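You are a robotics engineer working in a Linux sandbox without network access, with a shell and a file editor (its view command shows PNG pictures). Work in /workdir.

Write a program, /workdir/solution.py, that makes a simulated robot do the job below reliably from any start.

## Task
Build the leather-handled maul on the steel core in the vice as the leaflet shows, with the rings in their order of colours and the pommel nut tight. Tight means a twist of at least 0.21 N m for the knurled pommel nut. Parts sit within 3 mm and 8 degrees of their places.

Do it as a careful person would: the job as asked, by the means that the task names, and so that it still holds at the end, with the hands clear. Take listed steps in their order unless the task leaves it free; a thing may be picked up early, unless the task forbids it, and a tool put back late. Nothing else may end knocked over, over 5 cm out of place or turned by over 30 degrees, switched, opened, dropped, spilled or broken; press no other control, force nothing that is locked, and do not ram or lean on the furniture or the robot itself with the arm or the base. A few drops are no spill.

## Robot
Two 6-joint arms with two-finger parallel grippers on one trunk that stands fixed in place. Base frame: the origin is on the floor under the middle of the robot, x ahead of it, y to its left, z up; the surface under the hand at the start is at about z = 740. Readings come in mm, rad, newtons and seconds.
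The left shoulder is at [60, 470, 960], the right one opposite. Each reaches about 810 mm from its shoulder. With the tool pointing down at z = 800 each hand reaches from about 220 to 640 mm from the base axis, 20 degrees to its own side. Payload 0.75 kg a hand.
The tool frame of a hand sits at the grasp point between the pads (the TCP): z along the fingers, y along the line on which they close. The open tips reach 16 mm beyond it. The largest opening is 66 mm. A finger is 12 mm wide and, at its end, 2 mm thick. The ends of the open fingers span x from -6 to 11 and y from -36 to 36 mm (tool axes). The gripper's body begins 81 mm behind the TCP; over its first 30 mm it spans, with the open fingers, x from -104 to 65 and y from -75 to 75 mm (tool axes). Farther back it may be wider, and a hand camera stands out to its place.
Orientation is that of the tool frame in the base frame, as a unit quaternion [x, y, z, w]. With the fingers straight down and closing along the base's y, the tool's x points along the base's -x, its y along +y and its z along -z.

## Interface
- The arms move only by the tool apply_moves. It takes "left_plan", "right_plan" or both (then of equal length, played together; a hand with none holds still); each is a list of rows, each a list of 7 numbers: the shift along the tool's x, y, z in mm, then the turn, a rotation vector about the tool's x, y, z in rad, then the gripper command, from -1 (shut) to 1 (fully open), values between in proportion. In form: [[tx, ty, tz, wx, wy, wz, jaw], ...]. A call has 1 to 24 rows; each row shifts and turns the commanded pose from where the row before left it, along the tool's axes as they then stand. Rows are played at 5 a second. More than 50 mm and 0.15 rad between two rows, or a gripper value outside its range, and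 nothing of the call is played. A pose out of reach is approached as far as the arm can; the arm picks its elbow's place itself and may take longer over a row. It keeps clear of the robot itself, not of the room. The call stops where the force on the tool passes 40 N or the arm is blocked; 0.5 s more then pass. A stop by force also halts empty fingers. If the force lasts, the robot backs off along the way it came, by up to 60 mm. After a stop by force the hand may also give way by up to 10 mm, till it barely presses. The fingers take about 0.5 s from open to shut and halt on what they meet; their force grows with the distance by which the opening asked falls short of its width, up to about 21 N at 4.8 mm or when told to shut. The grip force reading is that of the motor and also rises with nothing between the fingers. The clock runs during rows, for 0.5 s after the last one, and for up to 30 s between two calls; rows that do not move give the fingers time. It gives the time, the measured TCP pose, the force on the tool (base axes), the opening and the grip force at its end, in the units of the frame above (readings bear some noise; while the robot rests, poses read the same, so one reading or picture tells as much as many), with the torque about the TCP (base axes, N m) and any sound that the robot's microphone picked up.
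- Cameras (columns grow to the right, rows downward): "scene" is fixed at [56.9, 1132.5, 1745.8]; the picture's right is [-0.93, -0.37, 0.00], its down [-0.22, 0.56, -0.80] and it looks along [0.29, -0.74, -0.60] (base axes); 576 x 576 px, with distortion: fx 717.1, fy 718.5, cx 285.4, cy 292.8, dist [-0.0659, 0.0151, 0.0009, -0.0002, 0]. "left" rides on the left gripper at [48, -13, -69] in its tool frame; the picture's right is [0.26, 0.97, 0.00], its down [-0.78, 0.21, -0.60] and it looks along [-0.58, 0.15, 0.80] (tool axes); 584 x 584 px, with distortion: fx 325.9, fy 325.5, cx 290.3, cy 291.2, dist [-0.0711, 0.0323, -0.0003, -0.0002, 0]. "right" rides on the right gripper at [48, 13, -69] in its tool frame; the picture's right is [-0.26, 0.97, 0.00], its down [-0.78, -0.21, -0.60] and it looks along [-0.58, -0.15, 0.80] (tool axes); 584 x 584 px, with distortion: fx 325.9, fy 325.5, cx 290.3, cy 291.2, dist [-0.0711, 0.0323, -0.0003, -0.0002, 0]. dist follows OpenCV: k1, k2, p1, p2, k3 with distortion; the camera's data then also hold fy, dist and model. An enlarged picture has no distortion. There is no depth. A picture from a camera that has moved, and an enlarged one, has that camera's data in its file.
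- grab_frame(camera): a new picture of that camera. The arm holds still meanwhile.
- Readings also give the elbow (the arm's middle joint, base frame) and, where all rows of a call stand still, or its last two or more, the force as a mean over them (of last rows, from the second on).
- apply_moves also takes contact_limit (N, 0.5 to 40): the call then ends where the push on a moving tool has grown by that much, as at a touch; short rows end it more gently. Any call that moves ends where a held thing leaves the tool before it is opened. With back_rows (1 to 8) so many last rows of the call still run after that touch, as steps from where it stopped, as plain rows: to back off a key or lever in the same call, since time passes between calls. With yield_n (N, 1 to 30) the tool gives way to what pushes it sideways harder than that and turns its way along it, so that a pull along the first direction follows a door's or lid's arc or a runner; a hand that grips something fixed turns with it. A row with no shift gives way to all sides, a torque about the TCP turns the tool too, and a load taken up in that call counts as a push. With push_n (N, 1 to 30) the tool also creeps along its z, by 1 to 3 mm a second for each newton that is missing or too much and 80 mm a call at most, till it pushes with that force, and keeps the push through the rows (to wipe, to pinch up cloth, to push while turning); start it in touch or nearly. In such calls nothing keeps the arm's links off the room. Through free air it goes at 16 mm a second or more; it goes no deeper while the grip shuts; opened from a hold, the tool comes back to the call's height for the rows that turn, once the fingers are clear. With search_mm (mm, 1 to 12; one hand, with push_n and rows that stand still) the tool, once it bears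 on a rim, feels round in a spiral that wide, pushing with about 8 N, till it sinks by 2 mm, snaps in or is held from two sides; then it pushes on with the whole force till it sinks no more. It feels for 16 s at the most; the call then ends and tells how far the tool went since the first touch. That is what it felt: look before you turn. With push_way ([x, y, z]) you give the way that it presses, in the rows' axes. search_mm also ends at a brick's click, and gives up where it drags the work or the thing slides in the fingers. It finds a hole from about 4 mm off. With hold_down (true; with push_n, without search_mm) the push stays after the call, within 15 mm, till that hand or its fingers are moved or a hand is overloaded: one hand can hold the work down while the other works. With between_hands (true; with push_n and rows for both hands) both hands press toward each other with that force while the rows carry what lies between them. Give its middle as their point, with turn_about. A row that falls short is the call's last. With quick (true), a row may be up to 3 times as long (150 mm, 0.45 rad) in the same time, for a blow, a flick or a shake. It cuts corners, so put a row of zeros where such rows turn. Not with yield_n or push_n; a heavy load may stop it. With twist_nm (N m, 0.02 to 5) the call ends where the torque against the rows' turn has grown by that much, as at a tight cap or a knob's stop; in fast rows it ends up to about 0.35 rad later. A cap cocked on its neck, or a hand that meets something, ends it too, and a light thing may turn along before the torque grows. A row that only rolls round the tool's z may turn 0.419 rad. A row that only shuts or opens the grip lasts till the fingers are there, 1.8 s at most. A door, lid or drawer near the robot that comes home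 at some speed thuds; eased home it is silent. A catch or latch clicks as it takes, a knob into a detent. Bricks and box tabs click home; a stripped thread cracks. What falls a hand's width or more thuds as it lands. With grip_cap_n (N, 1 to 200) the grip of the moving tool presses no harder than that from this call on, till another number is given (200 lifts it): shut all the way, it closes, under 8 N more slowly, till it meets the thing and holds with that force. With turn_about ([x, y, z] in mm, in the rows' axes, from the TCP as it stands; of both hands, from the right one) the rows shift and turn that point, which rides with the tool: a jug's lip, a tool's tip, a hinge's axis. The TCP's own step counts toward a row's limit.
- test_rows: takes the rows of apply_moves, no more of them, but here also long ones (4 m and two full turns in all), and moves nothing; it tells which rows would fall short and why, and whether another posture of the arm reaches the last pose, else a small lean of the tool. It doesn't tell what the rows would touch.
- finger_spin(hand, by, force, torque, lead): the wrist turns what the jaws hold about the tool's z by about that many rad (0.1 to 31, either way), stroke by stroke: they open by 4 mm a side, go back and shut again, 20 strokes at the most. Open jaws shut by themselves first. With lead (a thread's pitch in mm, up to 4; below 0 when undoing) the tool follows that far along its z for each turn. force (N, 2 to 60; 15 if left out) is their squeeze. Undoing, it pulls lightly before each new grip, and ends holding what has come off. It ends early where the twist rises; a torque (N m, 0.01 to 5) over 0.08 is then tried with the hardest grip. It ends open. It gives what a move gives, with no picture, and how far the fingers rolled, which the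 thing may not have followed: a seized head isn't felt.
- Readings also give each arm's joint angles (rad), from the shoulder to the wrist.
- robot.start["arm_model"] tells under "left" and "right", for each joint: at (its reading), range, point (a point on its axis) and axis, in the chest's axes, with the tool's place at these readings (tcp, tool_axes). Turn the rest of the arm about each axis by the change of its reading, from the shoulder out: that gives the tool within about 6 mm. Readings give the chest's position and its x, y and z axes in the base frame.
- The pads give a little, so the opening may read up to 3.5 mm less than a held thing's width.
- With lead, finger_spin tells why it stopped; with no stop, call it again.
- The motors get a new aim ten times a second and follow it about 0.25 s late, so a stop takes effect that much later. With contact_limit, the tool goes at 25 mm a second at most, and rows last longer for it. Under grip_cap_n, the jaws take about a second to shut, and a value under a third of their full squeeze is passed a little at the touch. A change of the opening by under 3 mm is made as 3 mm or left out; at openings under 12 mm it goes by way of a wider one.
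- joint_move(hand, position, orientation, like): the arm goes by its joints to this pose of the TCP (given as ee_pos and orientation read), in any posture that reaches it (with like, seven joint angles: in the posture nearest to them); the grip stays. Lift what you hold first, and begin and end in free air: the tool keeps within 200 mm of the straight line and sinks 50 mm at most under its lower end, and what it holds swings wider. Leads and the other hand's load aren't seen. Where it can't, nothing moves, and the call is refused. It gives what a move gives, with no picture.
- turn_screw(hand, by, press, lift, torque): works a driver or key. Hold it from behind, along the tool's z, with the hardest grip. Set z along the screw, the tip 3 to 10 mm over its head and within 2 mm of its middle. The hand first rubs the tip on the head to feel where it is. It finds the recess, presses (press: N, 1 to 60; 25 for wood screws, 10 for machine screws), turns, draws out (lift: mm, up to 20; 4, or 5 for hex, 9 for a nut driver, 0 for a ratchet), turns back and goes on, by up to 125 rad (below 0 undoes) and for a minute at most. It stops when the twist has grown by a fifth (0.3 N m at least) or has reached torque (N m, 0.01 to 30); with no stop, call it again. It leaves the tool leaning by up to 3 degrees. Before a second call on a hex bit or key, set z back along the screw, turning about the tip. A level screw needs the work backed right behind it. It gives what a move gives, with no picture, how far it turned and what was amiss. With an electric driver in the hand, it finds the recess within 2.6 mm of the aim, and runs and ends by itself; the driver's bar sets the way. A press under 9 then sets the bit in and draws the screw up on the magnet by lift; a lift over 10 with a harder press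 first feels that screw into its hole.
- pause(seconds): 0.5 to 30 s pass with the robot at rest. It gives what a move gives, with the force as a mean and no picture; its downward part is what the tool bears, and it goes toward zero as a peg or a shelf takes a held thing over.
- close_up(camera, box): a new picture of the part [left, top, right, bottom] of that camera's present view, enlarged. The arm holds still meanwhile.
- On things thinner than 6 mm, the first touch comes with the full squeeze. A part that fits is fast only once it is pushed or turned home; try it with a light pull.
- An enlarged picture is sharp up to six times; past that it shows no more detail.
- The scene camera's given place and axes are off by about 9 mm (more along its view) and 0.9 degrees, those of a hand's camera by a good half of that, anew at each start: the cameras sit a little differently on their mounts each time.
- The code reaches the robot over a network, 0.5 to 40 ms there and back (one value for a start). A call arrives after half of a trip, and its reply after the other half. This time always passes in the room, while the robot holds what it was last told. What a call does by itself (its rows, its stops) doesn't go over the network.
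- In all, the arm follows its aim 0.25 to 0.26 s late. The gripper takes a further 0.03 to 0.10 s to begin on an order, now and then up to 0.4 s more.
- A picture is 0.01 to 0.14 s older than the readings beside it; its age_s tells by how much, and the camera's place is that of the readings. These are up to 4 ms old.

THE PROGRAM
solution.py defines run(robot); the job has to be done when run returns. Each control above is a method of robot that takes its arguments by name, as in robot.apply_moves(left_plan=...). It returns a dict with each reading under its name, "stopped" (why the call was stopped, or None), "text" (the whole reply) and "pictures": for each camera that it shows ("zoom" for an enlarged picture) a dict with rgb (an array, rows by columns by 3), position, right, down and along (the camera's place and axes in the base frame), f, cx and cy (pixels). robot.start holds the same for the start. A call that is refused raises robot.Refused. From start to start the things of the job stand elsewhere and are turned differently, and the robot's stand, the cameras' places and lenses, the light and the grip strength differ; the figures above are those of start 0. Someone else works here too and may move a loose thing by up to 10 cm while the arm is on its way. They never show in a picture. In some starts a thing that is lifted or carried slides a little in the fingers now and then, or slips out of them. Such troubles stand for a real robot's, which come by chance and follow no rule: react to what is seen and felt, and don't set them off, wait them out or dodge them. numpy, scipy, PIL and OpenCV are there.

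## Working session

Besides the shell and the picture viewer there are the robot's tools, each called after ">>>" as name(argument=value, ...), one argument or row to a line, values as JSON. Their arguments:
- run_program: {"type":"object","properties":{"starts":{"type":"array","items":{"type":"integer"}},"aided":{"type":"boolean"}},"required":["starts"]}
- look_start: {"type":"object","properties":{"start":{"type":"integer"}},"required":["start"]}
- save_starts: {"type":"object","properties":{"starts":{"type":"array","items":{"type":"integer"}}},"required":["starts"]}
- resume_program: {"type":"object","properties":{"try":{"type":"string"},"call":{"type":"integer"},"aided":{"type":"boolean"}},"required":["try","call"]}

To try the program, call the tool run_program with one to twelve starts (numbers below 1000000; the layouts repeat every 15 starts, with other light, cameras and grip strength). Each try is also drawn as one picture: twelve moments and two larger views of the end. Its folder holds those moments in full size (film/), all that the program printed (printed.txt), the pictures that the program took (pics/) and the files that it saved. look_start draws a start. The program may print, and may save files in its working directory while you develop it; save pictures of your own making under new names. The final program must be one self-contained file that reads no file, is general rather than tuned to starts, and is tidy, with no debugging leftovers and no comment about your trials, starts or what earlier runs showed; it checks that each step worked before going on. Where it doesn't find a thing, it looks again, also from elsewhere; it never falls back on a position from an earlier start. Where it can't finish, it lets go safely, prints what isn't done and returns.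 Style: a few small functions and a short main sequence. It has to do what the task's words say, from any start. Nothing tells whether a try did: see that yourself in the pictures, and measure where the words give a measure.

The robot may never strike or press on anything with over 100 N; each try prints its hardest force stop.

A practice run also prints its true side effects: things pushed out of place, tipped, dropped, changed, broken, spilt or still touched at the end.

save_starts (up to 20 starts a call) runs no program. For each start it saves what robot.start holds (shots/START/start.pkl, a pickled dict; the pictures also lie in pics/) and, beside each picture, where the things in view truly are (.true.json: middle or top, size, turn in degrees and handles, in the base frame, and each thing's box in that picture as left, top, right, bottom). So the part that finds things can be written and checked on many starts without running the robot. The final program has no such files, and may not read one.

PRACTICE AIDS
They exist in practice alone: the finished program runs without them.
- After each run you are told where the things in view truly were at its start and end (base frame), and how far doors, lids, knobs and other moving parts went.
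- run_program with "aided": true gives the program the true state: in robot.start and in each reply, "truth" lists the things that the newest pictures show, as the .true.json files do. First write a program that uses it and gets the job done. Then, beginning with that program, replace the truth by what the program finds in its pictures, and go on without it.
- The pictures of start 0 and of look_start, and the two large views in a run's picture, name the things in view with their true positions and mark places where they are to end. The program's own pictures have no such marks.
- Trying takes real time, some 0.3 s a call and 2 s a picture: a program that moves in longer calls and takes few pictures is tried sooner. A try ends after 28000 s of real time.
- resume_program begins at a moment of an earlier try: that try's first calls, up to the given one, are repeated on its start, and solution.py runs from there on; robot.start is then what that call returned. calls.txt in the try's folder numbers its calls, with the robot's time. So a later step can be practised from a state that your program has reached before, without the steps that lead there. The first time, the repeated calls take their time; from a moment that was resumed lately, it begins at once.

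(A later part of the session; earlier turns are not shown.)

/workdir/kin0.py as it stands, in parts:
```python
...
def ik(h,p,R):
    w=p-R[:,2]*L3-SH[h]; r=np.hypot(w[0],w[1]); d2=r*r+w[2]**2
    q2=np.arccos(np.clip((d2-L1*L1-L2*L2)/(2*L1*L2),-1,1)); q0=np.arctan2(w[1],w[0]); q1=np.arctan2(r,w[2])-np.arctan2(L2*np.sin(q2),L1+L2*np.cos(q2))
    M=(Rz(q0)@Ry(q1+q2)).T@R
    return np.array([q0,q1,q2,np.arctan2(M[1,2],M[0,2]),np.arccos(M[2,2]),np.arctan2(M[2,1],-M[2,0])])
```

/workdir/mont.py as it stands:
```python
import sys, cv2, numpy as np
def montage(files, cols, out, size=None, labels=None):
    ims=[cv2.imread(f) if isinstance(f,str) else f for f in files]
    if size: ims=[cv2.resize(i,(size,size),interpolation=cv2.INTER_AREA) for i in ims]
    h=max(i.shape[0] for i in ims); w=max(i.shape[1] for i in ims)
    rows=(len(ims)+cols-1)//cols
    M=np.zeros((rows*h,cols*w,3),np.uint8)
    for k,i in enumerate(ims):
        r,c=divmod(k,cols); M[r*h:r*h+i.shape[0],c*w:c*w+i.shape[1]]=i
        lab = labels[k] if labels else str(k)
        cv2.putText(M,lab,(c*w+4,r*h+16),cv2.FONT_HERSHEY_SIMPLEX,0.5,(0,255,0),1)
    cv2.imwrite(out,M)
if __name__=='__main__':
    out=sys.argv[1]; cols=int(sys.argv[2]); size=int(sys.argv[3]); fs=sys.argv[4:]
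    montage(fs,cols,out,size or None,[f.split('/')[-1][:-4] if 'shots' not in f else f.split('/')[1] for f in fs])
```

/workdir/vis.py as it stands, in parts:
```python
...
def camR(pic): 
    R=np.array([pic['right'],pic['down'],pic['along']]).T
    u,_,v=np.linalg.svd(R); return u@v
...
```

View /workdir/v/a.png

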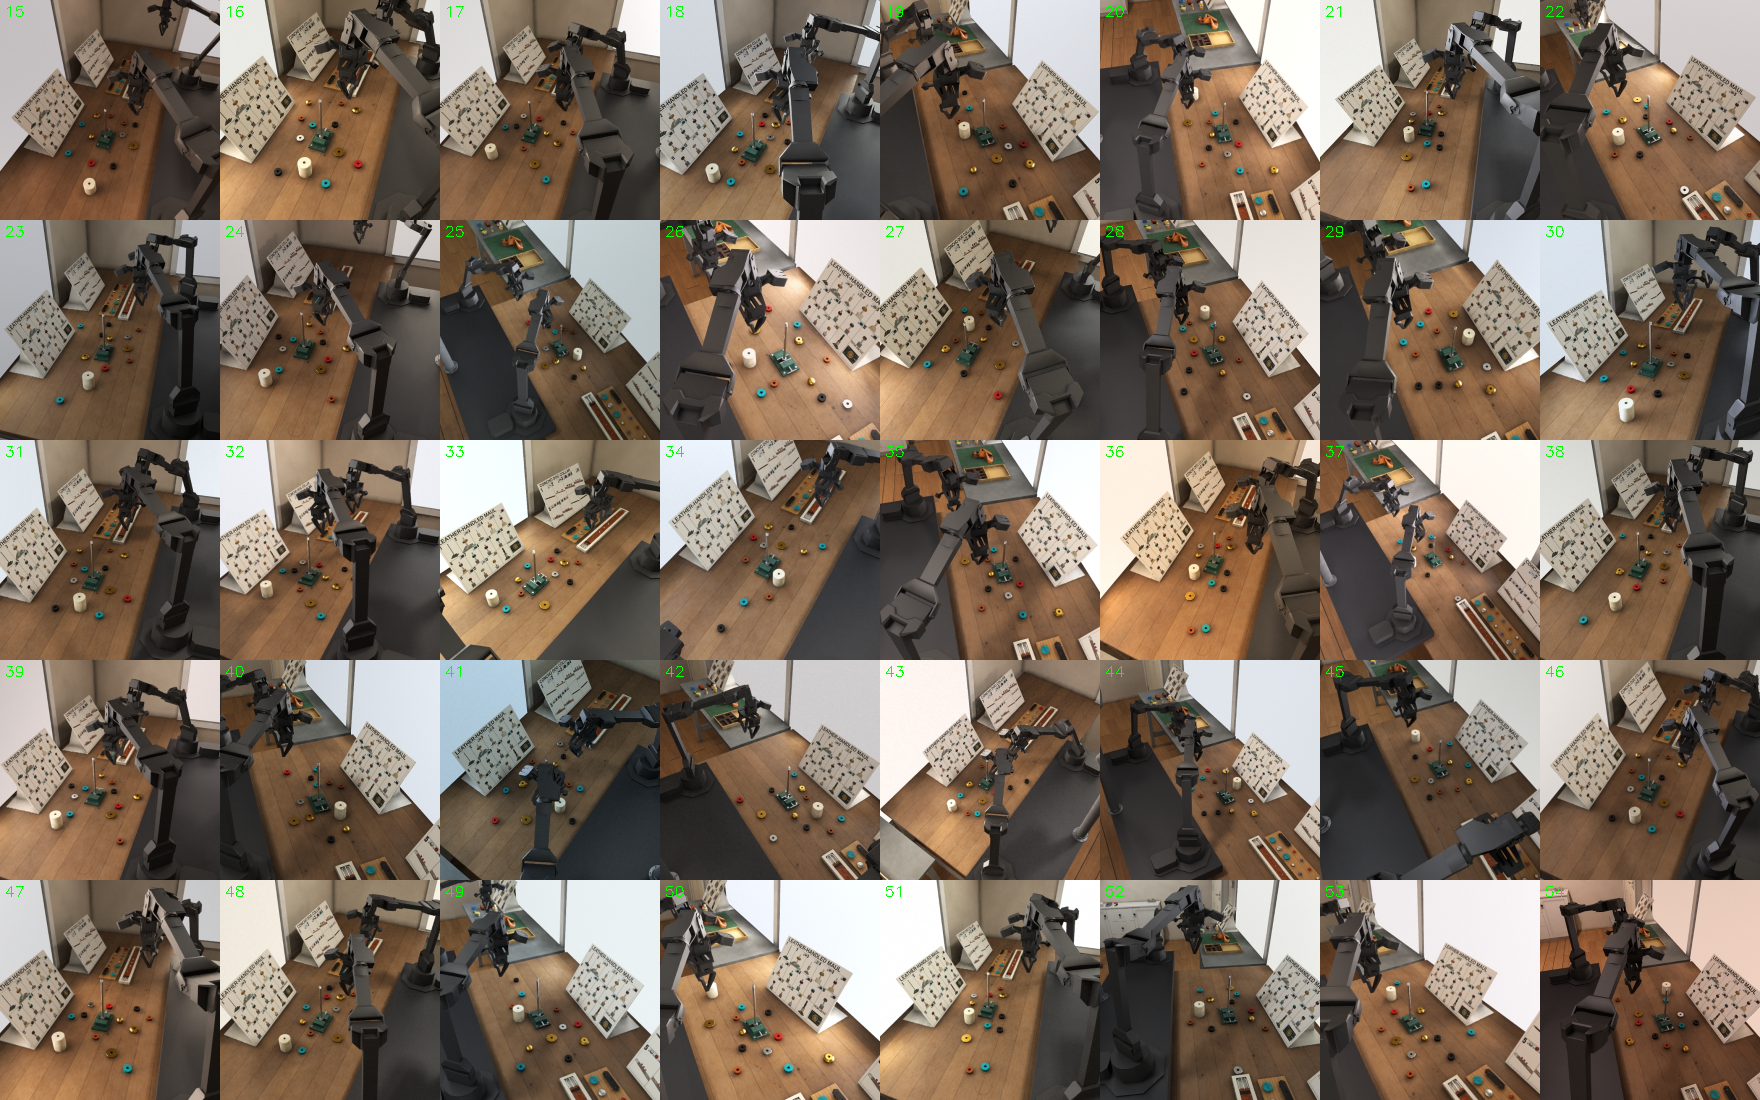

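```bash
cd /workdir; ls; ls runs; cat src/a_head.py; cat src/b_view.py
```

```text
colstat.py
cores.pkl
cores.py
devlib.py
exp1.py
exp2.py
exp3.py
holes.py
kfit.py
kin0.py
mont.py
pics
runs
shots
solution.py
src
start0
tdet.py
v
vis.py
002_start0
003_start0
004_start0
004_start11
004_start5
005_start0
006_start0
006_start15
007_start15
"""Builds the leather-handled maul on the steel core in the vice. Lengths in mm, angles in rad."""
from collections import namedtuple

import cv2
import numpy as np
from scipy.ndimage import map_coordinates
from scipy.optimize import least_squares
from scipy.spatial.transform import Rotation

BENCH = 740.0
UP = np.array([0.0, 0.0, 1.0])
BORE = 5.4

# A part is round: its colour class, radius, height, the radius of its top and the height of its wall.
Shape = namedtuple("Shape", "colour radius height top wall")
SHAPES = {
    "washer": Shape("brass", 24.0, 9.0, 23.0, 8.0),
    "head": Shape("pale", 27.0, 70.0, 25.0, 68.0),
    "ferrule": Shape("brass", 22.0, 16.0, 14.0, 7.0),
    "brown ring": Shape("brown", 14.5, 14.0, 14.5, 14.0),
    "black ring": Shape("black", 16.0, 14.0, 16.0, 14.0),
    "teal ring": Shape("teal", 17.0, 14.0, 17.0, 14.0),
    "red ring": Shape("red", 17.5, 14.0, 17.5, 14.0),
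    "butt ring": Shape("pale", 18.0, 10.0, 16.5, 8.5),
    "nut": Shape("brass", 15.0, 23.0, 8.0, 17.0),
}
LEAFLET = ["washer", "head", "ferrule", "brown ring", "black ring", "teal ring", "red ring",
           "teal ring", "black ring", "brown ring", "butt ring", "nut"]


def turn(vector):
    return Rotation.from_rotvec(vector).as_matrix()


def unit(vector):
    return vector / np.linalg.norm(vector, axis=-1, keepdims=True)


def circle(radius, height, count=24, start=0.0, end=2 * np.pi):
    angle = start + (np.arange(count) + 0.5) / count * (end - start)
    return np.c_[radius * np.cos(angle), radius * np.sin(angle), np.full(count, float(height))]


# ---------------------------------------------------------------- pictures

class View:
    """A picture with its lens and the camera's place (origin, axes)."""

    def __init__(self, picture):
        self.rgb = picture["rgb"].astype(np.float32)
        self.focal = np.array([picture["f"], picture.get("fy", picture["f"])])
        self.centre = np.array([picture["cx"], picture["cy"]])
        self.dist = np.array(picture.get("dist", np.zeros(5)), float)
        self.origin = np.array(picture["position"], float)
        self.axes = Rotation.from_matrix(np.c_[picture["right"], picture["down"], picture["along"]]).as_matrix()

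    def pixels(self, points):
        local = (points - self.origin) @ self.axes
        flat = np.clip(local[..., :2] / np.maximum(local[..., 2:], 1.0), -3, 3)
        x, y, (k1, k2, p1, p2, _) = flat[..., :1], flat[..., 1:], self.dist
        r2 = x * x + y * y
        bent = flat * (1 + k1 * r2 + k2 * r2 * r2 + 2 * (p1 * y + p2 * x)) + r2 * [p2, p1]
        return bent * self.focal + self.centre

    def on_plane(self, pixels, height):
        lens = np.array([[self.focal[0], 0, self.centre[0]], [0, self.focal[1], self.centre[1]], [0, 0, 1]])
        flat = cv2.undistortPoints(np.asarray(pixels, float).reshape(-1, 1, 2), lens, self.dist).reshape(-1, 2)
        rays = np.c_[flat, np.ones(len(flat))] @ self.axes.T
        return self.origin + rays * (height - self.origin[2]) / np.minimum(rays[:, 2:], -1e-3)

    def scale(self, point):
        """Pixels to a millimetre at this point."""
        return self.focal[0] / max((point - self.origin) @ self.axes[:, 2], 30.0)

    def sample(self, image, points):
        return map_coordinates(image, np.moveaxis(self.pixels(points), -1, 0)[::-1], order=1, cval=np.nan)

    def colours(self):
        """One mask for each colour class, judged against the wood of the bench."""
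        red, green, blue = np.log(cv2.GaussianBlur(self.rgb, (0, 0), 0.8) + 4).transpose(2, 0, 1)
        tint = np.dstack([red - green, blue - green, green])
        wood = (abs(tint[..., 0] - 0.33) < 0.22) & (abs(tint[..., 1] + 0.38) < 0.25)
        usual = np.median(tint[wood], axis=0) if wood.any() else np.array([0.31, -0.35, 4.4])
        wood &= (abs(tint - usual)[..., :2] < 0.15).all(2)
        weight = cv2.blur(wood.astype(np.float32), (151, 151))[..., None]
        local = (cv2.blur(tint * wood[..., None], (151, 151)) + 0.03 * usual) / (weight + 0.03)
        red, blue, light = (tint - local).transpose(2, 0, 1)
        grey = (red < -0.1) & (red > -0.5) & (blue > 0.05)
        masks = {"brass": (red + blue < -0.28) & (blue < 0.05), "pale": grey & (light > -0.35),
                 "black": (red > -0.5) & (red < 0.05) & (blue > 0.1) & (light < -0.35),
                 "brown": (red > 0.18) & (red - blue > 0.33) & (blue < 0.02), "red": (red > 0.45) & (blue >= 0.02),
                 "teal": (red < -0.7) & (blue > 0.2), "green": (red < -0.5) & (blue > 0) & (light < 0.1)}
        masks["any"] = np.any(list(masks.values()), axis=0)
        masks["light"] = np.log(self.rgb.max(2) + 6)
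        return {name: mask.astype(np.float32) for name, mask in masks.items()}


def facing(view, places, points):
    """The points round each place, with their x pointing away from the camera."""
    away = unit((places - view.origin) * [1, 1, 0])[:, None]
    return places[:, None] + points[:, :1] * away + points[:, 1:2] * np.cross(UP, away) + points[:, 2:] * UP


def likeness(view, masks, kind, places):
    """How much it looks as if that part stood at each of the places: 0 to 1."""
    shape = SHAPES[kind]

    def seen(image, points, unseen=0.0):
        return np.nan_to_num(view.sample(image, facing(view, places, points)), nan=unseen)

    face = circle((BORE + shape.top) / 2, shape.height)
    edge = circle(shape.radius - 1.5, shape.wall)
    around = np.r_[circle(shape.radius + 2, shape.wall, 10, -1.9, 1.9), circle(shape.radius + 2, 0, 10, 1.3, 5.0),
                   circle(shape.top + 3, shape.height, 4, -0.7, 0.7)]
    mask = masks[shape.colour]
    score = seen(mask, np.r_[face, edge]).mean(1) * (1 - seen(mask + masks["any"], around, 1).mean(1) / 2)
    if kind == "nut":
        return score * seen(mask, circle(3, shape.height, 6)).mean(1) ** 0.3
    bright = masks["light"]
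    rim = np.percentile(seen(bright, circle(BORE + 2, shape.height, 12)), 20, axis=1)
    hole = np.percentile(seen(bright, circle(BORE - 2, shape.height, 8), 9), 80, axis=1)
    return score * np.clip((rim - hole) / 0.35, 0, 1)


def find_parts(view, kinds=SHAPES):
    """The parts that stand on the bench in this picture, as (score, kind, foot), best first."""
    masks, found = view.colours(), []
    for kind in kinds:
        shape = SHAPES[kind]
        size = view.scale(view.on_plane([np.array(view.rgb.shape[1::-1]) / 2], BENCH)[0])
        step, width = max(1, int(1.5 * size)), max(5, int(20 * size))
        rows, columns = np.nonzero(cv2.blur(masks[shape.colour], (width, width))[::step, ::step] > 0.3)
        if not len(rows):
            continue
        places = view.on_plane(np.c_[columns, rows] * step, BENCH + shape.height) - shape.height * UP
        places = places[(abs(places[:, 0] - 460) < 310) & (abs(places[:, 1]) < 620)]
        places = places[np.nan_to_num(view.sample(masks[shape.colour], facing(
            view, places, circle(shape.radius + 9, shape.height / 2, 8)))).mean(1) < 0.6]
        scores = likeness(view, masks, kind, places)
        while len(scores) and scores.max() > 0.4:
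            best = places[scores.argmax()]
            found.append((scores.max(), kind, best))
            scores[np.linalg.norm(places - best, axis=1) < 25] = 0
    kept = []
    for score, kind, foot in sorted(found, key=lambda entry: -entry[0] + 0.3 * (entry[1] == "nut")):
        top = view.pixels(foot + SHAPES[kind].height * UP)
        if all(np.linalg.norm(top - view.pixels(other + SHAPES[name].height * UP)) > 20 * view.scale(foot)
               for _, name, other in kept):
            kept.append((score, kind, foot))
    return kept
```

```bash
cd /workdir; cat devlib.py; cat kin0.py; cat tdet.py; cat cores.py
```

```text
import pickle, time, numpy as np, cv2
from scipy.spatial.transform import Rotation as Rot
DOWN=Rot.from_quat([0,1,0,0])
def ori(yaw=0,tilt=0,roll=0):
    return Rot.from_euler('z',yaw,degrees=True)*DOWN*Rot.from_euler('y',tilt,degrees=True)*Rot.from_euler('x',roll,degrees=True)
class Dev:
    def __init__(s,robot):
        s.robot=robot; s.r=robot.start; s.log=[]; s.jaw={'left':1,'right':1}
    def call(s,name,**k):
        r=getattr(s.robot,name)(**k)
        if 'clock' in r: s.r=r
        return r
    def pose(s,h): return np.array(s.r[h+'_ee_pos']),Rot.from_quat(s.r[h+'_orientation'])
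    def rows(s,h,p,R,step=30,astep=0.12):
        p0,R0=s.pose(h); p=np.array(p,float); R=R0 if R is None else R
        w=(R0.inv()*R).as_rotvec(); n=int(max(1,np.ceil(np.linalg.norm(p-p0)/step),np.ceil(np.linalg.norm(w)/astep)))
        return [list((R0*Rot.from_rotvec(w*i/n)).inv().apply((p-p0)/n))+list(w/n)+[s.jaw[h]] for i in range(n)]
    def go(s,h,p,R=None,step=30,still=2,**k):
        rows=s.rows(h,p,R,step)+[[0]*6+[s.jaw[h]]]*still
        for i in range(0,len(rows),24):
            r=s.call('apply_moves',**{h+'_plan':[[float(x) for x in q] for q in rows[i:i+24]]},**k)
            if r['stopped']: print('STOP',r['stopped']); break
        return r
    def grip(s,h,j,**k):
        s.jaw[h]=j; return s.call('apply_moves',**{h+'_plan':[[0]*6+[j]]*3},**k)
    def shot(s,cam,tag='',box=None):
        r=s.robot.grab_frame(camera=cam) if box is None else s.robot.close_up(camera=cam,box=box)
        pic=r['pictures'][cam if box is None else 'zoom']
        s.log.append(dict(tag=tag,cam=cam,box=box,pic=pic,read={k:v for k,v in s.r.items() if k not in('pictures','text')},truth=r.get('truth')))
        return pic
    def save(s):
        pickle.dump(dict(start=s.robot.start,log=s.log),open('log.pkl','wb'))
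L1,L2,L3=305.9,300.0,200.0
SH={'left':np.array([60,470,960.]),'right':np.array([60,-470,960.])}
def Rz(a): return Rot.from_rotvec([0,0,a]).as_matrix()
def Ry(a): return Rot.from_rotvec([0,a,0]).as_matrix()
def fk(h,q):
    R=Rz(q[0])@Ry(q[1]); e=SH[h]+R[:,2]*L1; R=R@Ry(q[2]); w=e+R[:,2]*L2; R=R@Rz(q[3])@Ry(q[4])@Rz(q[5]); return w+R[:,2]*L3,R
def ik(h,p,R):
    w=p-R[:,2]*L3-SH[h]; r=np.hypot(w[0],w[1]); d2=r*r+w[2]**2
    q2=np.arccos(np.clip((d2-L1*L1-L2*L2)/(2*L1*L2),-1,1)); q0=np.arctan2(w[1],w[0]); q1=np.arctan2(r,w[2])-np.arctan2(L2*np.sin(q2),L1+L2*np.cos(q2))
    M=(Rz(q0)@Ry(q1+q2)).T@R
    return np.array([q0,q1,q2,np.arctan2(M[1,2],M[0,2]),np.arccos(M[2,2]),np.arctan2(M[2,1],-M[2,0])])
import sys,pickle,json,time
exec(open('src/a_head.py').read()+open('src/b_view.py').read())
from mont import montage
from cores import things
def kind(t):
    n=t['name']; s=int(t['size'][0])
    if 'handle' in n: return {29:'brown',32:'black',34:'teal',35:'red'}[s]+' ring'
    return {'washer':'washer','head':'head','ferrule':'ferrule','ring':'butt ring','nut':'nut'}.get(n.split()[-1])
COL=dict(brass=(0,255,255),pale=(255,255,255),black=(90,90,90),brown=(0,90,200),red=(0,0,255),teal=(255,255,0),green=(0,160,0))
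def labels(v):
    im=np.zeros(v.rgb.shape,np.uint8)
    for k,m in v.colours().items(): im[m>0]=COL[k]
    return im
if __name__=='__main__':
  S={};ims=[];labs=[];t0=time.time()
  def crop(v,u,lab):
      im=cv2.getRectSubPix(v.rgb[...,::-1].astype(np.uint8),(48,48),tuple(map(float,u))); l=cv2.getRectSubPix(labels(v),(48,48),tuple(map(float,u)))
      ims.append(cv2.resize(np.hstack([im,l]),(192,96))); labs.append(lab)
  for s in range(55):
    d=pickle.load(open(f'shots/{s}/start.pkl','rb'))
    for c in sys.argv[1:]:
        v=View(d['pictures'][c]); F=find_parts(v); T=[t for t in json.load(open(f'shots/{s}/pics/000_{c}.true.json'))['things'] if kind(t) and 'box' in t]; used=set(); out=[]
        for sc,k,p in F:
            u=v.pixels(p+SHAPES[k].height*UP); m=[i for i,t in enumerate(T) if t['box'][0]<=u[0]<=t['box'][2] and t['box'][1]<=u[1]<=t['box'][3] and kind(t)==k]
            if m and sc>.55: used.add(m[0])
            S.setdefault(k,([],[]))[0 if m else 1].append(sc)
            if not m and sc>.55: crop(v,u,f'{s}{c[0]} F {k[:6]} {sc:.2f}')
        if c=='scene':
            for i,t in enumerate(T):
                if i not in used: crop(v,np.reshape(t['box'],(2,2)).mean(0),f'{s} miss {kind(t)}')
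  for k,(a,b) in S.items(): print(k,len(a),np.percentile(a,[2,10,50]).round(2),'false',len(b),np.sort(b)[-4:].round(2))
  print(time.time()-t0,len(ims)); montage(ims[:72],8,'v/a.png',None,labs)
from vis import *
import json
from scipy.optimize import least_squares
def truecam(s):
    d=pickle.load(open(f'shots/{s}/start.pkl','rb')); pic=d['pictures']['scene']
    T=[t for t in json.load(open(f'shots/{s}/pics/000_scene.true.json'))['things'] if 'collar' not in t['name'] and 'leaflet' not in t['name']]
    P=np.array([t['centre'] for t in T]); U=np.array([[(t['box'][0]+t['box'][2])/2,(t['box'][1]+t['box'][3])/2] for t in T])
    R0=camR(pic)
    def f(x): return np.r_[(proj(pic,P,Rot.from_rotvec(x[:3]).as_matrix()@R0,pic['position']+x[3:])-U).ravel(),x[3:]/9*.5]
    x=least_squares(f,np.zeros(6),loss='soft_l1').x
    return d,pic,Rot.from_rotvec(x[:3]).as_matrix()@R0,pic['position']+x[3:]
def things(s):
    T={}
    for c in ['scene','left','right']:
        for t in json.load(open(f'shots/{s}/pics/000_{c}.true.json'))['things']: T[tuple(t['centre'])]=t
    return [t for t in T.values() if 'collar' not in t['name'] and 'leaflet' not in t['name']]
if __name__=='__main__':
  ims=[];out={}
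  for s in range(15):
    d,pic,R,t=truecam(s)
    X,Y=np.meshgrid(np.arange(860,140,-2.),np.arange(560,-600,-2.),indexing='ij')
    def top(z):
        u=proj(pic,np.c_[X.ravel(),Y.ravel(),np.full(X.size,z)],R,t).astype(np.float32).reshape(*X.shape,2)
        return cv2.remap(bgr(pic),u[...,0],u[...,1],cv2.INTER_LINEAR)
    im=top(760); b,g,r=[im[...,i].astype(float)+3 for i in range(3)]
    m=((g>1.25*r)&(g>1.05*b)&(X<650)&(abs(Y)<300)).astype(np.uint8); m=cv2.morphologyEx(m,cv2.MORPH_CLOSE,np.ones((11,11),np.uint8))
    n,l,st,ce=cv2.connectedComponentsWithStats(m); k=1+np.argmax(st[1:,4]); c=np.array([X[l==k].mean(),Y[l==k].mean()]); out[s]=c
    P=np.array([t['centre'][:2] for t in things(s)])
    dl=lambda p:np.linalg.norm(p-[60,470],axis=-1); dr=lambda p:np.linalg.norm(p-[60,-470],axis=-1)
    print(s,c.round(),'L',int(dl(c)),'R',int(dr(c)),'nearest',np.sort(np.linalg.norm(P-c,axis=1))[:3].round(),'worst',np.sort(np.minimum(dl(P),dr(P)))[-3:].round(), 'mingap',np.sort(np.linalg.norm(P[:,None]-P,axis=2).ravel())[len(P)].round())
    ims.append(top(740))
  pickle.dump(out,open('cores.pkl','wb'))
  montage(ims,3,'v/a.png')
```

```bash
cd /workdir; sed -i 's/for k,m in v.colours().items(): im\[m>0\]=COL\[k\]/for k,m in v.colours().items():\n        if k in COL: im[m>0]=COL[k]/' tdet.py; timeout 550 python tdet.py scene left right
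```

```text
head 104 [0.44 0.52 0.81] false 9 [0.45 0.46 0.5  0.5 ]
red ring 123 [0.56 0.77 0.95] false 0 []
ferrule 111 [0.52 0.72 0.83] false 2 [0.55 0.64]
washer 138 [0.55 0.86 0.96] false 12 [0.74 0.74 0.76 0.78]
brown ring 245 [0.49 0.71 0.95] false 0 []
butt ring 120 [0.45 0.65 0.9 ] false 3 [0.49 0.53 0.57]
black ring 245 [0.52 0.66 0.88] false 0 []
nut 122 [0.58 0.69 0.83] false 79 [0.6  0.61 0.61 0.63]
teal ring 214 [0.45 0.53 0.65] false 1 [0.43]
118.2533905506134 135
```

View /workdir/start0/pics/000_scene.png

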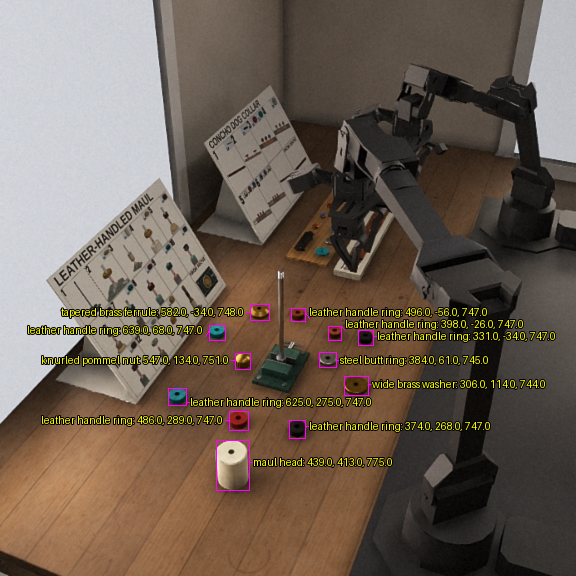

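```bash
cd /workdir; cat mont.py vis.py; python -c "
import pickle,cv2
from mont import montage
L=pickle.load(open('runs/005_start0/log.pkl','rb'))['log']
for i,e in enumerate(L): print(i,e['tag'],e['cam'],e['box'],e['pic']['rgb'].shape)
"; cat kfit.py
```

```text
import sys, cv2, numpy as np
def montage(files, cols, out, size=None, labels=None):
    ims=[cv2.imread(f) if isinstance(f,str) else f for f in files]
    if size: ims=[cv2.resize(i,(size,size),interpolation=cv2.INTER_AREA) for i in ims]
    h=max(i.shape[0] for i in ims); w=max(i.shape[1] for i in ims)
    rows=(len(ims)+cols-1)//cols
    M=np.zeros((rows*h,cols*w,3),np.uint8)
    for k,i in enumerate(ims):
        r,c=divmod(k,cols); M[r*h:r*h+i.shape[0],c*w:c*w+i.shape[1]]=i
        lab = labels[k] if labels else str(k)
        cv2.putText(M,lab,(c*w+4,r*h+16),cv2.FONT_HERSHEY_SIMPLEX,0.5,(0,255,0),1)
    cv2.imwrite(out,M)
if __name__=='__main__':
    out=sys.argv[1]; cols=int(sys.argv[2]); size=int(sys.argv[3]); fs=sys.argv[4:]
    montage(fs,cols,out,size or None,[f.split('/')[-1][:-4] if 'shots' not in f else f.split('/')[1] for f in fs])
import numpy as np, cv2, pickle
from scipy.spatial.transform import Rotation as Rot
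from mont import montage
def camR(pic): 
    R=np.array([pic['right'],pic['down'],pic['along']]).T
    u,_,v=np.linalg.svd(R); return u@v
def KD(pic):
    return np.array([[pic['f'],0,pic['cx']],[0,pic.get('fy',pic['f']),pic['cy']],[0,0,1.]]), np.array(pic.get('dist',[0]*5),float)
def proj(pic,P,R=None,t=None):
    R=camR(pic) if R is None else R; t=pic['position'] if t is None else t
    Q=(np.atleast_2d(P)-t)@R; K,D=KD(pic)
    return cv2.projectPoints(Q.reshape(-1,1,3),np.zeros(3),np.zeros(3),K,D)[0].reshape(-1,2)
def bgr(pic): return np.ascontiguousarray(pic['rgb'][...,::-1]).copy()
0 wide brass washer left None (584, 584, 3)
1 wide brass washer left [200, 84, 420, 304] (584, 584, 3)
2 maul head left None (584, 584, 3)
3 maul head left [184, 52, 404, 272] (584, 584, 3)
4 leather handle ring left None (584, 584, 3)
5 leather handle ring left [170, 82, 390, 302] (584, 584, 3)
6 leather handle ring left None (584, 584, 3)
7 leather handle ring left [210, 289, 430, 509] (584, 584, 3)
8 leather handle ring left None (584, 584, 3)
9 leather handle ring left [330, 119, 550, 339] (584, 584, 3)
10 leather handle ring left None (584, 584, 3)
11 leather handle ring left [198, 49, 418, 269] (584, 584, 3)
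12 leather handle ring left None (584, 584, 3)
13 leather handle ring left [183, 100, 403, 320] (584, 584, 3)
14 leather handle ring left None (584, 584, 3)
15 leather handle ring left [28, 16, 248, 236] (584, 584, 3)
16 tip left None (584, 584, 3)
17 tip left [190, 150, 390, 350] (584, 584, 3)
18 tip scene [200, 150, 400, 350] (576, 576, 3)
19 tip left None (584, 584, 3)
20 tip scene [230, 170, 430, 370] (576, 576, 3)
21 side left None (584, 584, 3)
22 side scene [230, 170, 530, 470] (576, 576, 3)
23 jaw left None (584, 584, 3)
24 jaw left None (584, 584, 3)
25 jaw left None (584, 584, 3)
26 jaw left None (584, 584, 3)
27 jaw left None (584, 584, 3)
28 hand scene [250, 170, 480, 400] (576, 576, 3)
from vis import *
import sys
from scipy.optimize import least_squares
np.set_printoptions(suppress=True,precision=2,linewidth=170)
J=[0,1,3,4,5,6]
def fk(m,q,ch=np.array([0,0,960.])):
    R=np.eye(3); t=ch.copy(); ax=[];pt=[]
    for k,j in enumerate(J):
        a=np.array(m['axis'][j]); a/=np.linalg.norm(a); p=np.array(m['point'][j]); ax.append(R@a); pt.append(R@p+t)
        Rj=Rot.from_rotvec(a*(q[k]-m['at'][j])).as_matrix(); t=t+R@(p-Rj@p); R=R@Rj
    return R@np.array(m['tcp'])+t, R@np.array(m['tool_axes']).T, np.array(ax),np.array(pt)
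def grav(tcp,ax,pt):
    ms=[(0.8,(pt[1]+pt[2])/2,1),(0.32,(pt[2]+pt[3])/2,2),(0.41,(pt[3]+pt[4])/2,3),(0.12,(pt[4]+pt[5])/2,4),(0.7,pt[5],5)]
    return np.array([sum(np.cross((c-pt[j])/1000,[0,0,-9.81*m])@ax[j] for m,c,k in ms if k>=j) for j in range(6)])
if __name__=='__main__':
 for run in sys.argv[1:]:
  S=pickle.load(open(run+'/log.pkl','rb'))['start']; P,res=pickle.load(open(run+'/holes.pkl','rb'))
  for h in('left','right'):
    E=[e for e in res if e['cam']==h]; m=S['arm_model'][h]; dd=[]
    for e in E:
        e['q']=np.array(e['read'][h+'_joint angles'])[J]; p,R,e['ax'],e['pt']=fk(m,e['q']); e['g']=grav(p,e['ax'],e['pt'])
        dd.append(np.r_[p-e['read'][h+'_ee_pos'],(Rot.from_matrix(R)*Rot.from_quat(e['read'][h+'_orientation']).inv()).as_rotvec(degrees=True)])
    print(run,h,len(E),'fk-read',np.mean(dd,0),np.std(dd,0))
    def pose(e,x):
        d=x[:6]+x[12:18]*e['g']+x[18:24]*e['q']; R=camR(e['pic']); t=e['pic']['position']+R@x[9:12]*100; R=R@Rot.from_rotvec(x[6:9]).as_matrix()
        for j in range(5,-1,-1):
            Rj=Rot.from_rotvec(e['ax'][j]*d[j]).as_matrix(); R=Rj@R; t=e['pt'][j]+Rj@(t-e['pt'][j])
        Rb=Rot.from_rotvec(x[24:27]).as_matrix()
        return Rb@R,Rb@(t-e['pt'][1])+e['pt'][1]+x[27:30]*100
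    for name,free in (('off+mount',list(range(12))),('+grav',list(range(18))),('+grav+gain',list(range(24))),('+grav+base',list(range(18))+list(range(24,30)))):
        def f(y):
            x=np.zeros(30); x[free]=y
            return np.concatenate([(proj(e['pic'],P[e['h'][:,0].astype(int)],*pose(e,x))-e['h'][:,1:]).ravel() for e in E]+[y*10])
        o=least_squares(f,np.zeros(len(free)),loss='soft_l1',max_nfev=15); r=f(o.x)[:-len(free)]; x=np.zeros(30); x[free]=o.x
        print('  ',name,'rms %.2f med %.2f'%(r.std(),np.median(abs(r))),'off',np.degrees(x[:6]),'mount',np.degrees(x[6:9]),x[9:12]*100,'c',np.degrees(x[12:18]), x[18:24]*100 if 'gain' in name else '', np.r_[np.degrees(x[24:27]),x[27:]*100] if 'base' in name else '')
```

View /workdir/start0/pics/000_left.png

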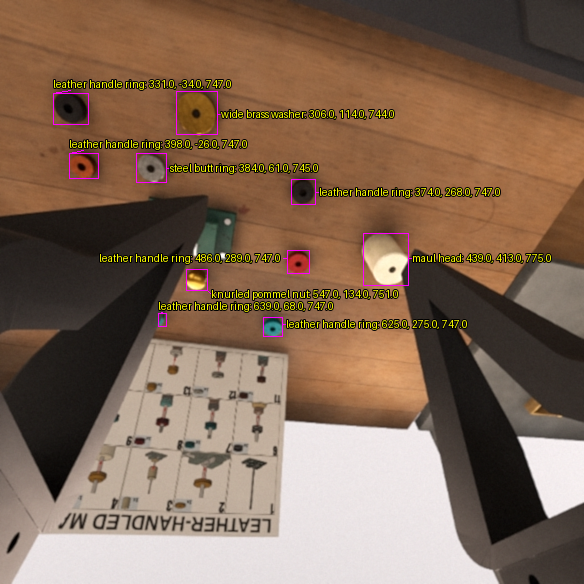

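```bash
cd /workdir; cat > chk.py <<'E'
from vis import *
exec(open('kin0.py').read())
np.set_printoptions(suppress=True,precision=3,linewidth=170)
for s in (0,1,2,17,33):
    d=pickle.load(open(f'shots/{s}/start.pkl','rb')); m=d['arm_model']['left']
    print(s,d['chest position'],np.array(d['chest axes']).ravel(),np.array(m['point'])[1],np.array(d['arm_model']['right']['point'])[1])
print(d.keys()); print({k:(np.array(v).round(4).tolist() if k!='range' else v) for k,v in m.items()})
L=pickle.load(open('runs/004_start0/log.pkl','rb'))['log']
D=[];M=[]
for e in L:
    h=e['cam']
    if h!='left': continue
    r=e['read']; R=Rot.from_quat(r[h+'_orientation']).as_matrix(); q=ik(h,np.array(r[h+'_ee_pos']),R)
    j=np.array(r[h+'_joint angles'])[[0,1,3,4,5,6]]
    D.append((q-j-[0,.197,-.197,0,0,0])*1000); M.append(np.r_[Rot.from_matrix(R.T@camR(e['pic'])).as_rotvec()*1000, R.T@(e['pic']['position']-np.array(r[h+'_ee_pos']))])
print(r['left_orientation'],r['left_joint angles'],r['left_ee_pos'])
print(np.median(D,0),np.std(D,0),np.median(abs(np.array(D)-np.median(D,0)),0)); print(np.mean(M,0),np.std(M,0))
E
python chk.py
```

```text
0 [0.1, 0.2, 960.0] [1. 0. 0. 0. 1. 0. 0. 0. 1.] [ 60. 470.   0.] [  60. -470.    0.]
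1 [0.1, 0.0, 960.1] [ 1.  0.  0. -0.  1.  0.  0.  0.  1.] [ 60. 470.   0.] [  60. -470.    0.]
2 [-0.2, -0.2, 959.9] [1. 0. 0. 0. 1. 0. 0. 0. 1.] [ 60. 470.   0.] [  60. -470.    0.]
17 [0.0, 0.2, 959.9] [1. 0. 0. 0. 1. 0. 0. 0. 1.] [ 60. 470.   0.] [  60. -470.    0.]
33 [0.1, -0.1, 960.1] [ 1.  0.  0. -0.  1.  0.  0.  0.  1.] [ 60. 470.   0.] [  60. -470.    0.]
dict_keys(['stopped', 'text', 'clock', 'left_ee_pos', 'left_orientation', 'left_ft_force', 'left_moment', 'left_finger_gap', 'left_grip_force', 'left_joint angles', 'left_elbow', 'right_ee_pos', 'right_orientation', 'right_ft_force', 'right_moment', 'right_finger_gap', 'right_grip_force', 'right_joint angles', 'right_elbow', 'chest position', 'chest axes', 'pictures', 'arm_model'])Traceback (most recent call last):
  File "/workdir/chk.py", line 7, in <module>
    print(d.keys()); print({k:(np.array(v).round(4).tolist() if k!='range' else v) for k,v in m.items()})
                               ~~~~~~~~~~~~~~~~~^^^
numpy._core._exceptions._UFuncOutputCastingError: Cannot cast ufunc 'multiply' output from dtype('float64') to dtype('bool') with casting rule 'same_kind'
```

```bash
cd /workdir; sed -i 's/^print(d.keys()).*/print(m)/' chk.py; python chk.py | tail -5
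```

```text
33 [0.1, -0.1, 960.1] [ 1.  0.  0. -0.  1.  0.  0.  0.  1.] [ 60. 470.   0.] [  60. -470.    0.]
{'at': [0.00559, -0.04451, 0.00017, 1.41738, -0.00192, 1.78826, 0.00314], 'range': [[-3.05433, 3.05433], [-1.81514, 1.22173], [0.0, 0.0], [0.03491, 3.10669], [-3.05433, 3.05433], [-1.8326, 2.19911], [-3.05433, 3.05433]], 'point': [[60.0, 470.0, -48.1], [60.0, 470.0, 0.0], [60.0, 470.0, 0.0], [106.2, 469.7, 302.3], [302.3, 468.7, 341.7], [400.3, 468.1, 361.3], [398.3, 468.3, 256.6]], 'axis': [[0.0, 0.0, -1.0], [0.0056, 1.0, 0.0], [0.0, 0.0, 0.0], [0.0056, 1.0, 0.0], [-0.9805, 0.0055, -0.1965], [0.0052, 1.0, 0.0018], [0.0196, -0.0019, 0.9998]], 'slides': [False, False, False, False, False, False, False], 'tcp': [396.5, 468.5, 161.6], 'tool_axes': [[-0.9998, 0.0012, 0.0188], [0.0012, 1.0, 0.0019], [-0.0188, 0.0019, -0.9998]]}
[0.402, 0.907, 0.077, -0.097] [1.129, 0.417, 0.0, 1.428, 0.01, 1.545, 0.291] [235.6, 92.9, 935.5]
[-1527.079    -1.14      0.61    -54.317     0.237  -741.353] [ 434.191    1.307    1.88   334.208    1.64  1289.424] [344.309   0.895   0.773 293.094   1.307 614.345]
[-543.422 -418.392 1264.567   47.451  -11.849  -69.371] [0.816 0.877 0.843 0.557 0.328 0.223]
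```

```bash
cd /workdir; cat holes.py; python -c "
import pickle,cv2,numpy as np
from mont import montage
L=pickle.load(open('runs/005_start0/log.pkl','rb'))['log']
montage([np.ascontiguousarray(L[i]['pic']['rgb'][...,::-1]) for i in (1,3,5,16,17,19,21,22,28)],3,'v/a.png',440)
"
```

```text
from vis import *
import sys
from scipy.optimize import least_squares
from scipy.ndimage import map_coordinates as mc, gaussian_filter as gf
from cores import things
def rays(pic,u):
    K,D=KD(pic); n=cv2.undistortPoints(np.array(u,float).reshape(-1,1,2),K,D).reshape(-1,2); return np.c_[n,np.ones(len(n))]
def holes(pic,P):
    g=np.log(pic['rgb'].max(2)+10.)
    R0=camR(pic); t=pic['position']; Q=(P-t)@R0; ok=(Q[:,2]>50)&(np.abs(Q[:,:2]/Q[:,2:]).max(1)<1.05); P=P[ok]; Q=Q[ok]; idx=np.where(ok)[0]
    if len(P)<4: return None
    resp={}
    def R_(s):
        s=round(s*2)/2
        if s not in resp:
            a=gf(g,s*.45); ring=np.min([np.roll(a,(int(round(1.9*s*np.sin(k))),int(round(1.9*s*np.cos(k)))),(0,1)) for k in np.arange(12)*np.pi/6],0); resp[s]=np.clip(ring-a,0,None)
        return resp[s]
    rad=np.clip(5.4*pic['f']/Q[:,2],2,14)
    A=np.array(np.meshgrid(np.arange(-9,9.1,.4),np.arange(-9,9.1,.4),np.arange(-8,8.1,1))).reshape(3,-1).T
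    Rs=Rot.from_rotvec(A,degrees=True).as_matrix(); sc=np.zeros(len(A)); K,D=KD(pic)
    def px(q):
        x=q[...,:2]/q[...,2:]; r2=(x**2).sum(-1,keepdims=True); return x*(1+D[0]*r2+D[1]*r2*r2)*[K[0,0],K[1,1]]+K[:2,2]
    for q,r in zip(Q,rad):
        u=px(Rs@q); m=cv2.dilate(np.minimum(R_(r),.5),np.ones((7,7))); sc+=mc(m,u.T[::-1],order=0)
    Rb=Rs[sc.argmax()]; out=[]
    for i,q,r in zip(idx,Q,rad):
        u=px(Rb@q); x,y=int(u[0]),int(u[1]); w=7
        if not(20<x<564 and 20<y<564): continue
        m=R_(r)[y-w:y+w+1,x-w:x+w+1]
        if m.max()<.2: continue
        j=np.unravel_index(m.argmax(),m.shape); y+=j[0]-w; x+=j[1]-w; w=int(r*1.6)+1
        if min(x,y)<w or max(x,y)>583-w: continue
        p=pic['rgb'].max(2)[y-w:y+w+1,x-w:x+w+1].astype(float); yy,xx=np.mgrid[-w:w+1,-w:w+1]; rr=np.hypot(xx,yy)
        hi=np.median(p[(rr>r*1.3)&(rr<r*1.7)]); lo=p[rr<r].min(); W=np.clip((hi*.8+lo*.2-p)/(hi-lo)/.3,0,1)*(rr<r*1.55)
        out.append((i,x+(W*xx).sum()/W.sum(),y+(W*yy).sum()/W.sum()))
    return np.array(out)
if __name__=='__main__':
  for run,s in ((a,int(a.split('start')[1])) for a in sys.argv[1:]):
    L=pickle.load(open(run+'/log.pkl','rb'))['log']; T=[t for t in things(s%15) if 'nut' not in t['name']]
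    P=np.array([[*t['centre'][:2],t['foot_top_z'][1]] for t in T]); res=[]
    for e in L:
        if e['cam']=='scene' or e['box']: continue
        pic=e['pic']; h=holes(pic,P)
        if h is None or len(h)<4: continue
        K,D=KD(pic); R0=camR(pic)
        def f(x): return (proj(pic,P[h[:,0].astype(int)],R0@Rot.from_rotvec(x[:3]).as_matrix(),pic['position']+x[3:])-h[:,1:]).ravel()
        o=least_squares(f,np.zeros(6),loss='soft_l1',x_scale=[.01]*3+[3]*3); r=np.linalg.norm(f(o.x).reshape(-1,2),axis=1)
        if np.median(r)>.8: continue
        res.append(dict(cam=e['cam'],read=e['read'],pic={k:v for k,v in pic.items() if k!='rgb'},h=h[r<1.5],x=o.x))
        if len(res)%8==0: print(e['cam'],len(h),np.degrees(o.x[:3]).round(1),o.x[3:].round(1),np.median(r).round(2))
    print(run,len(res)); pickle.dump((P,res),open(run+'/holes.pkl','wb'))
```

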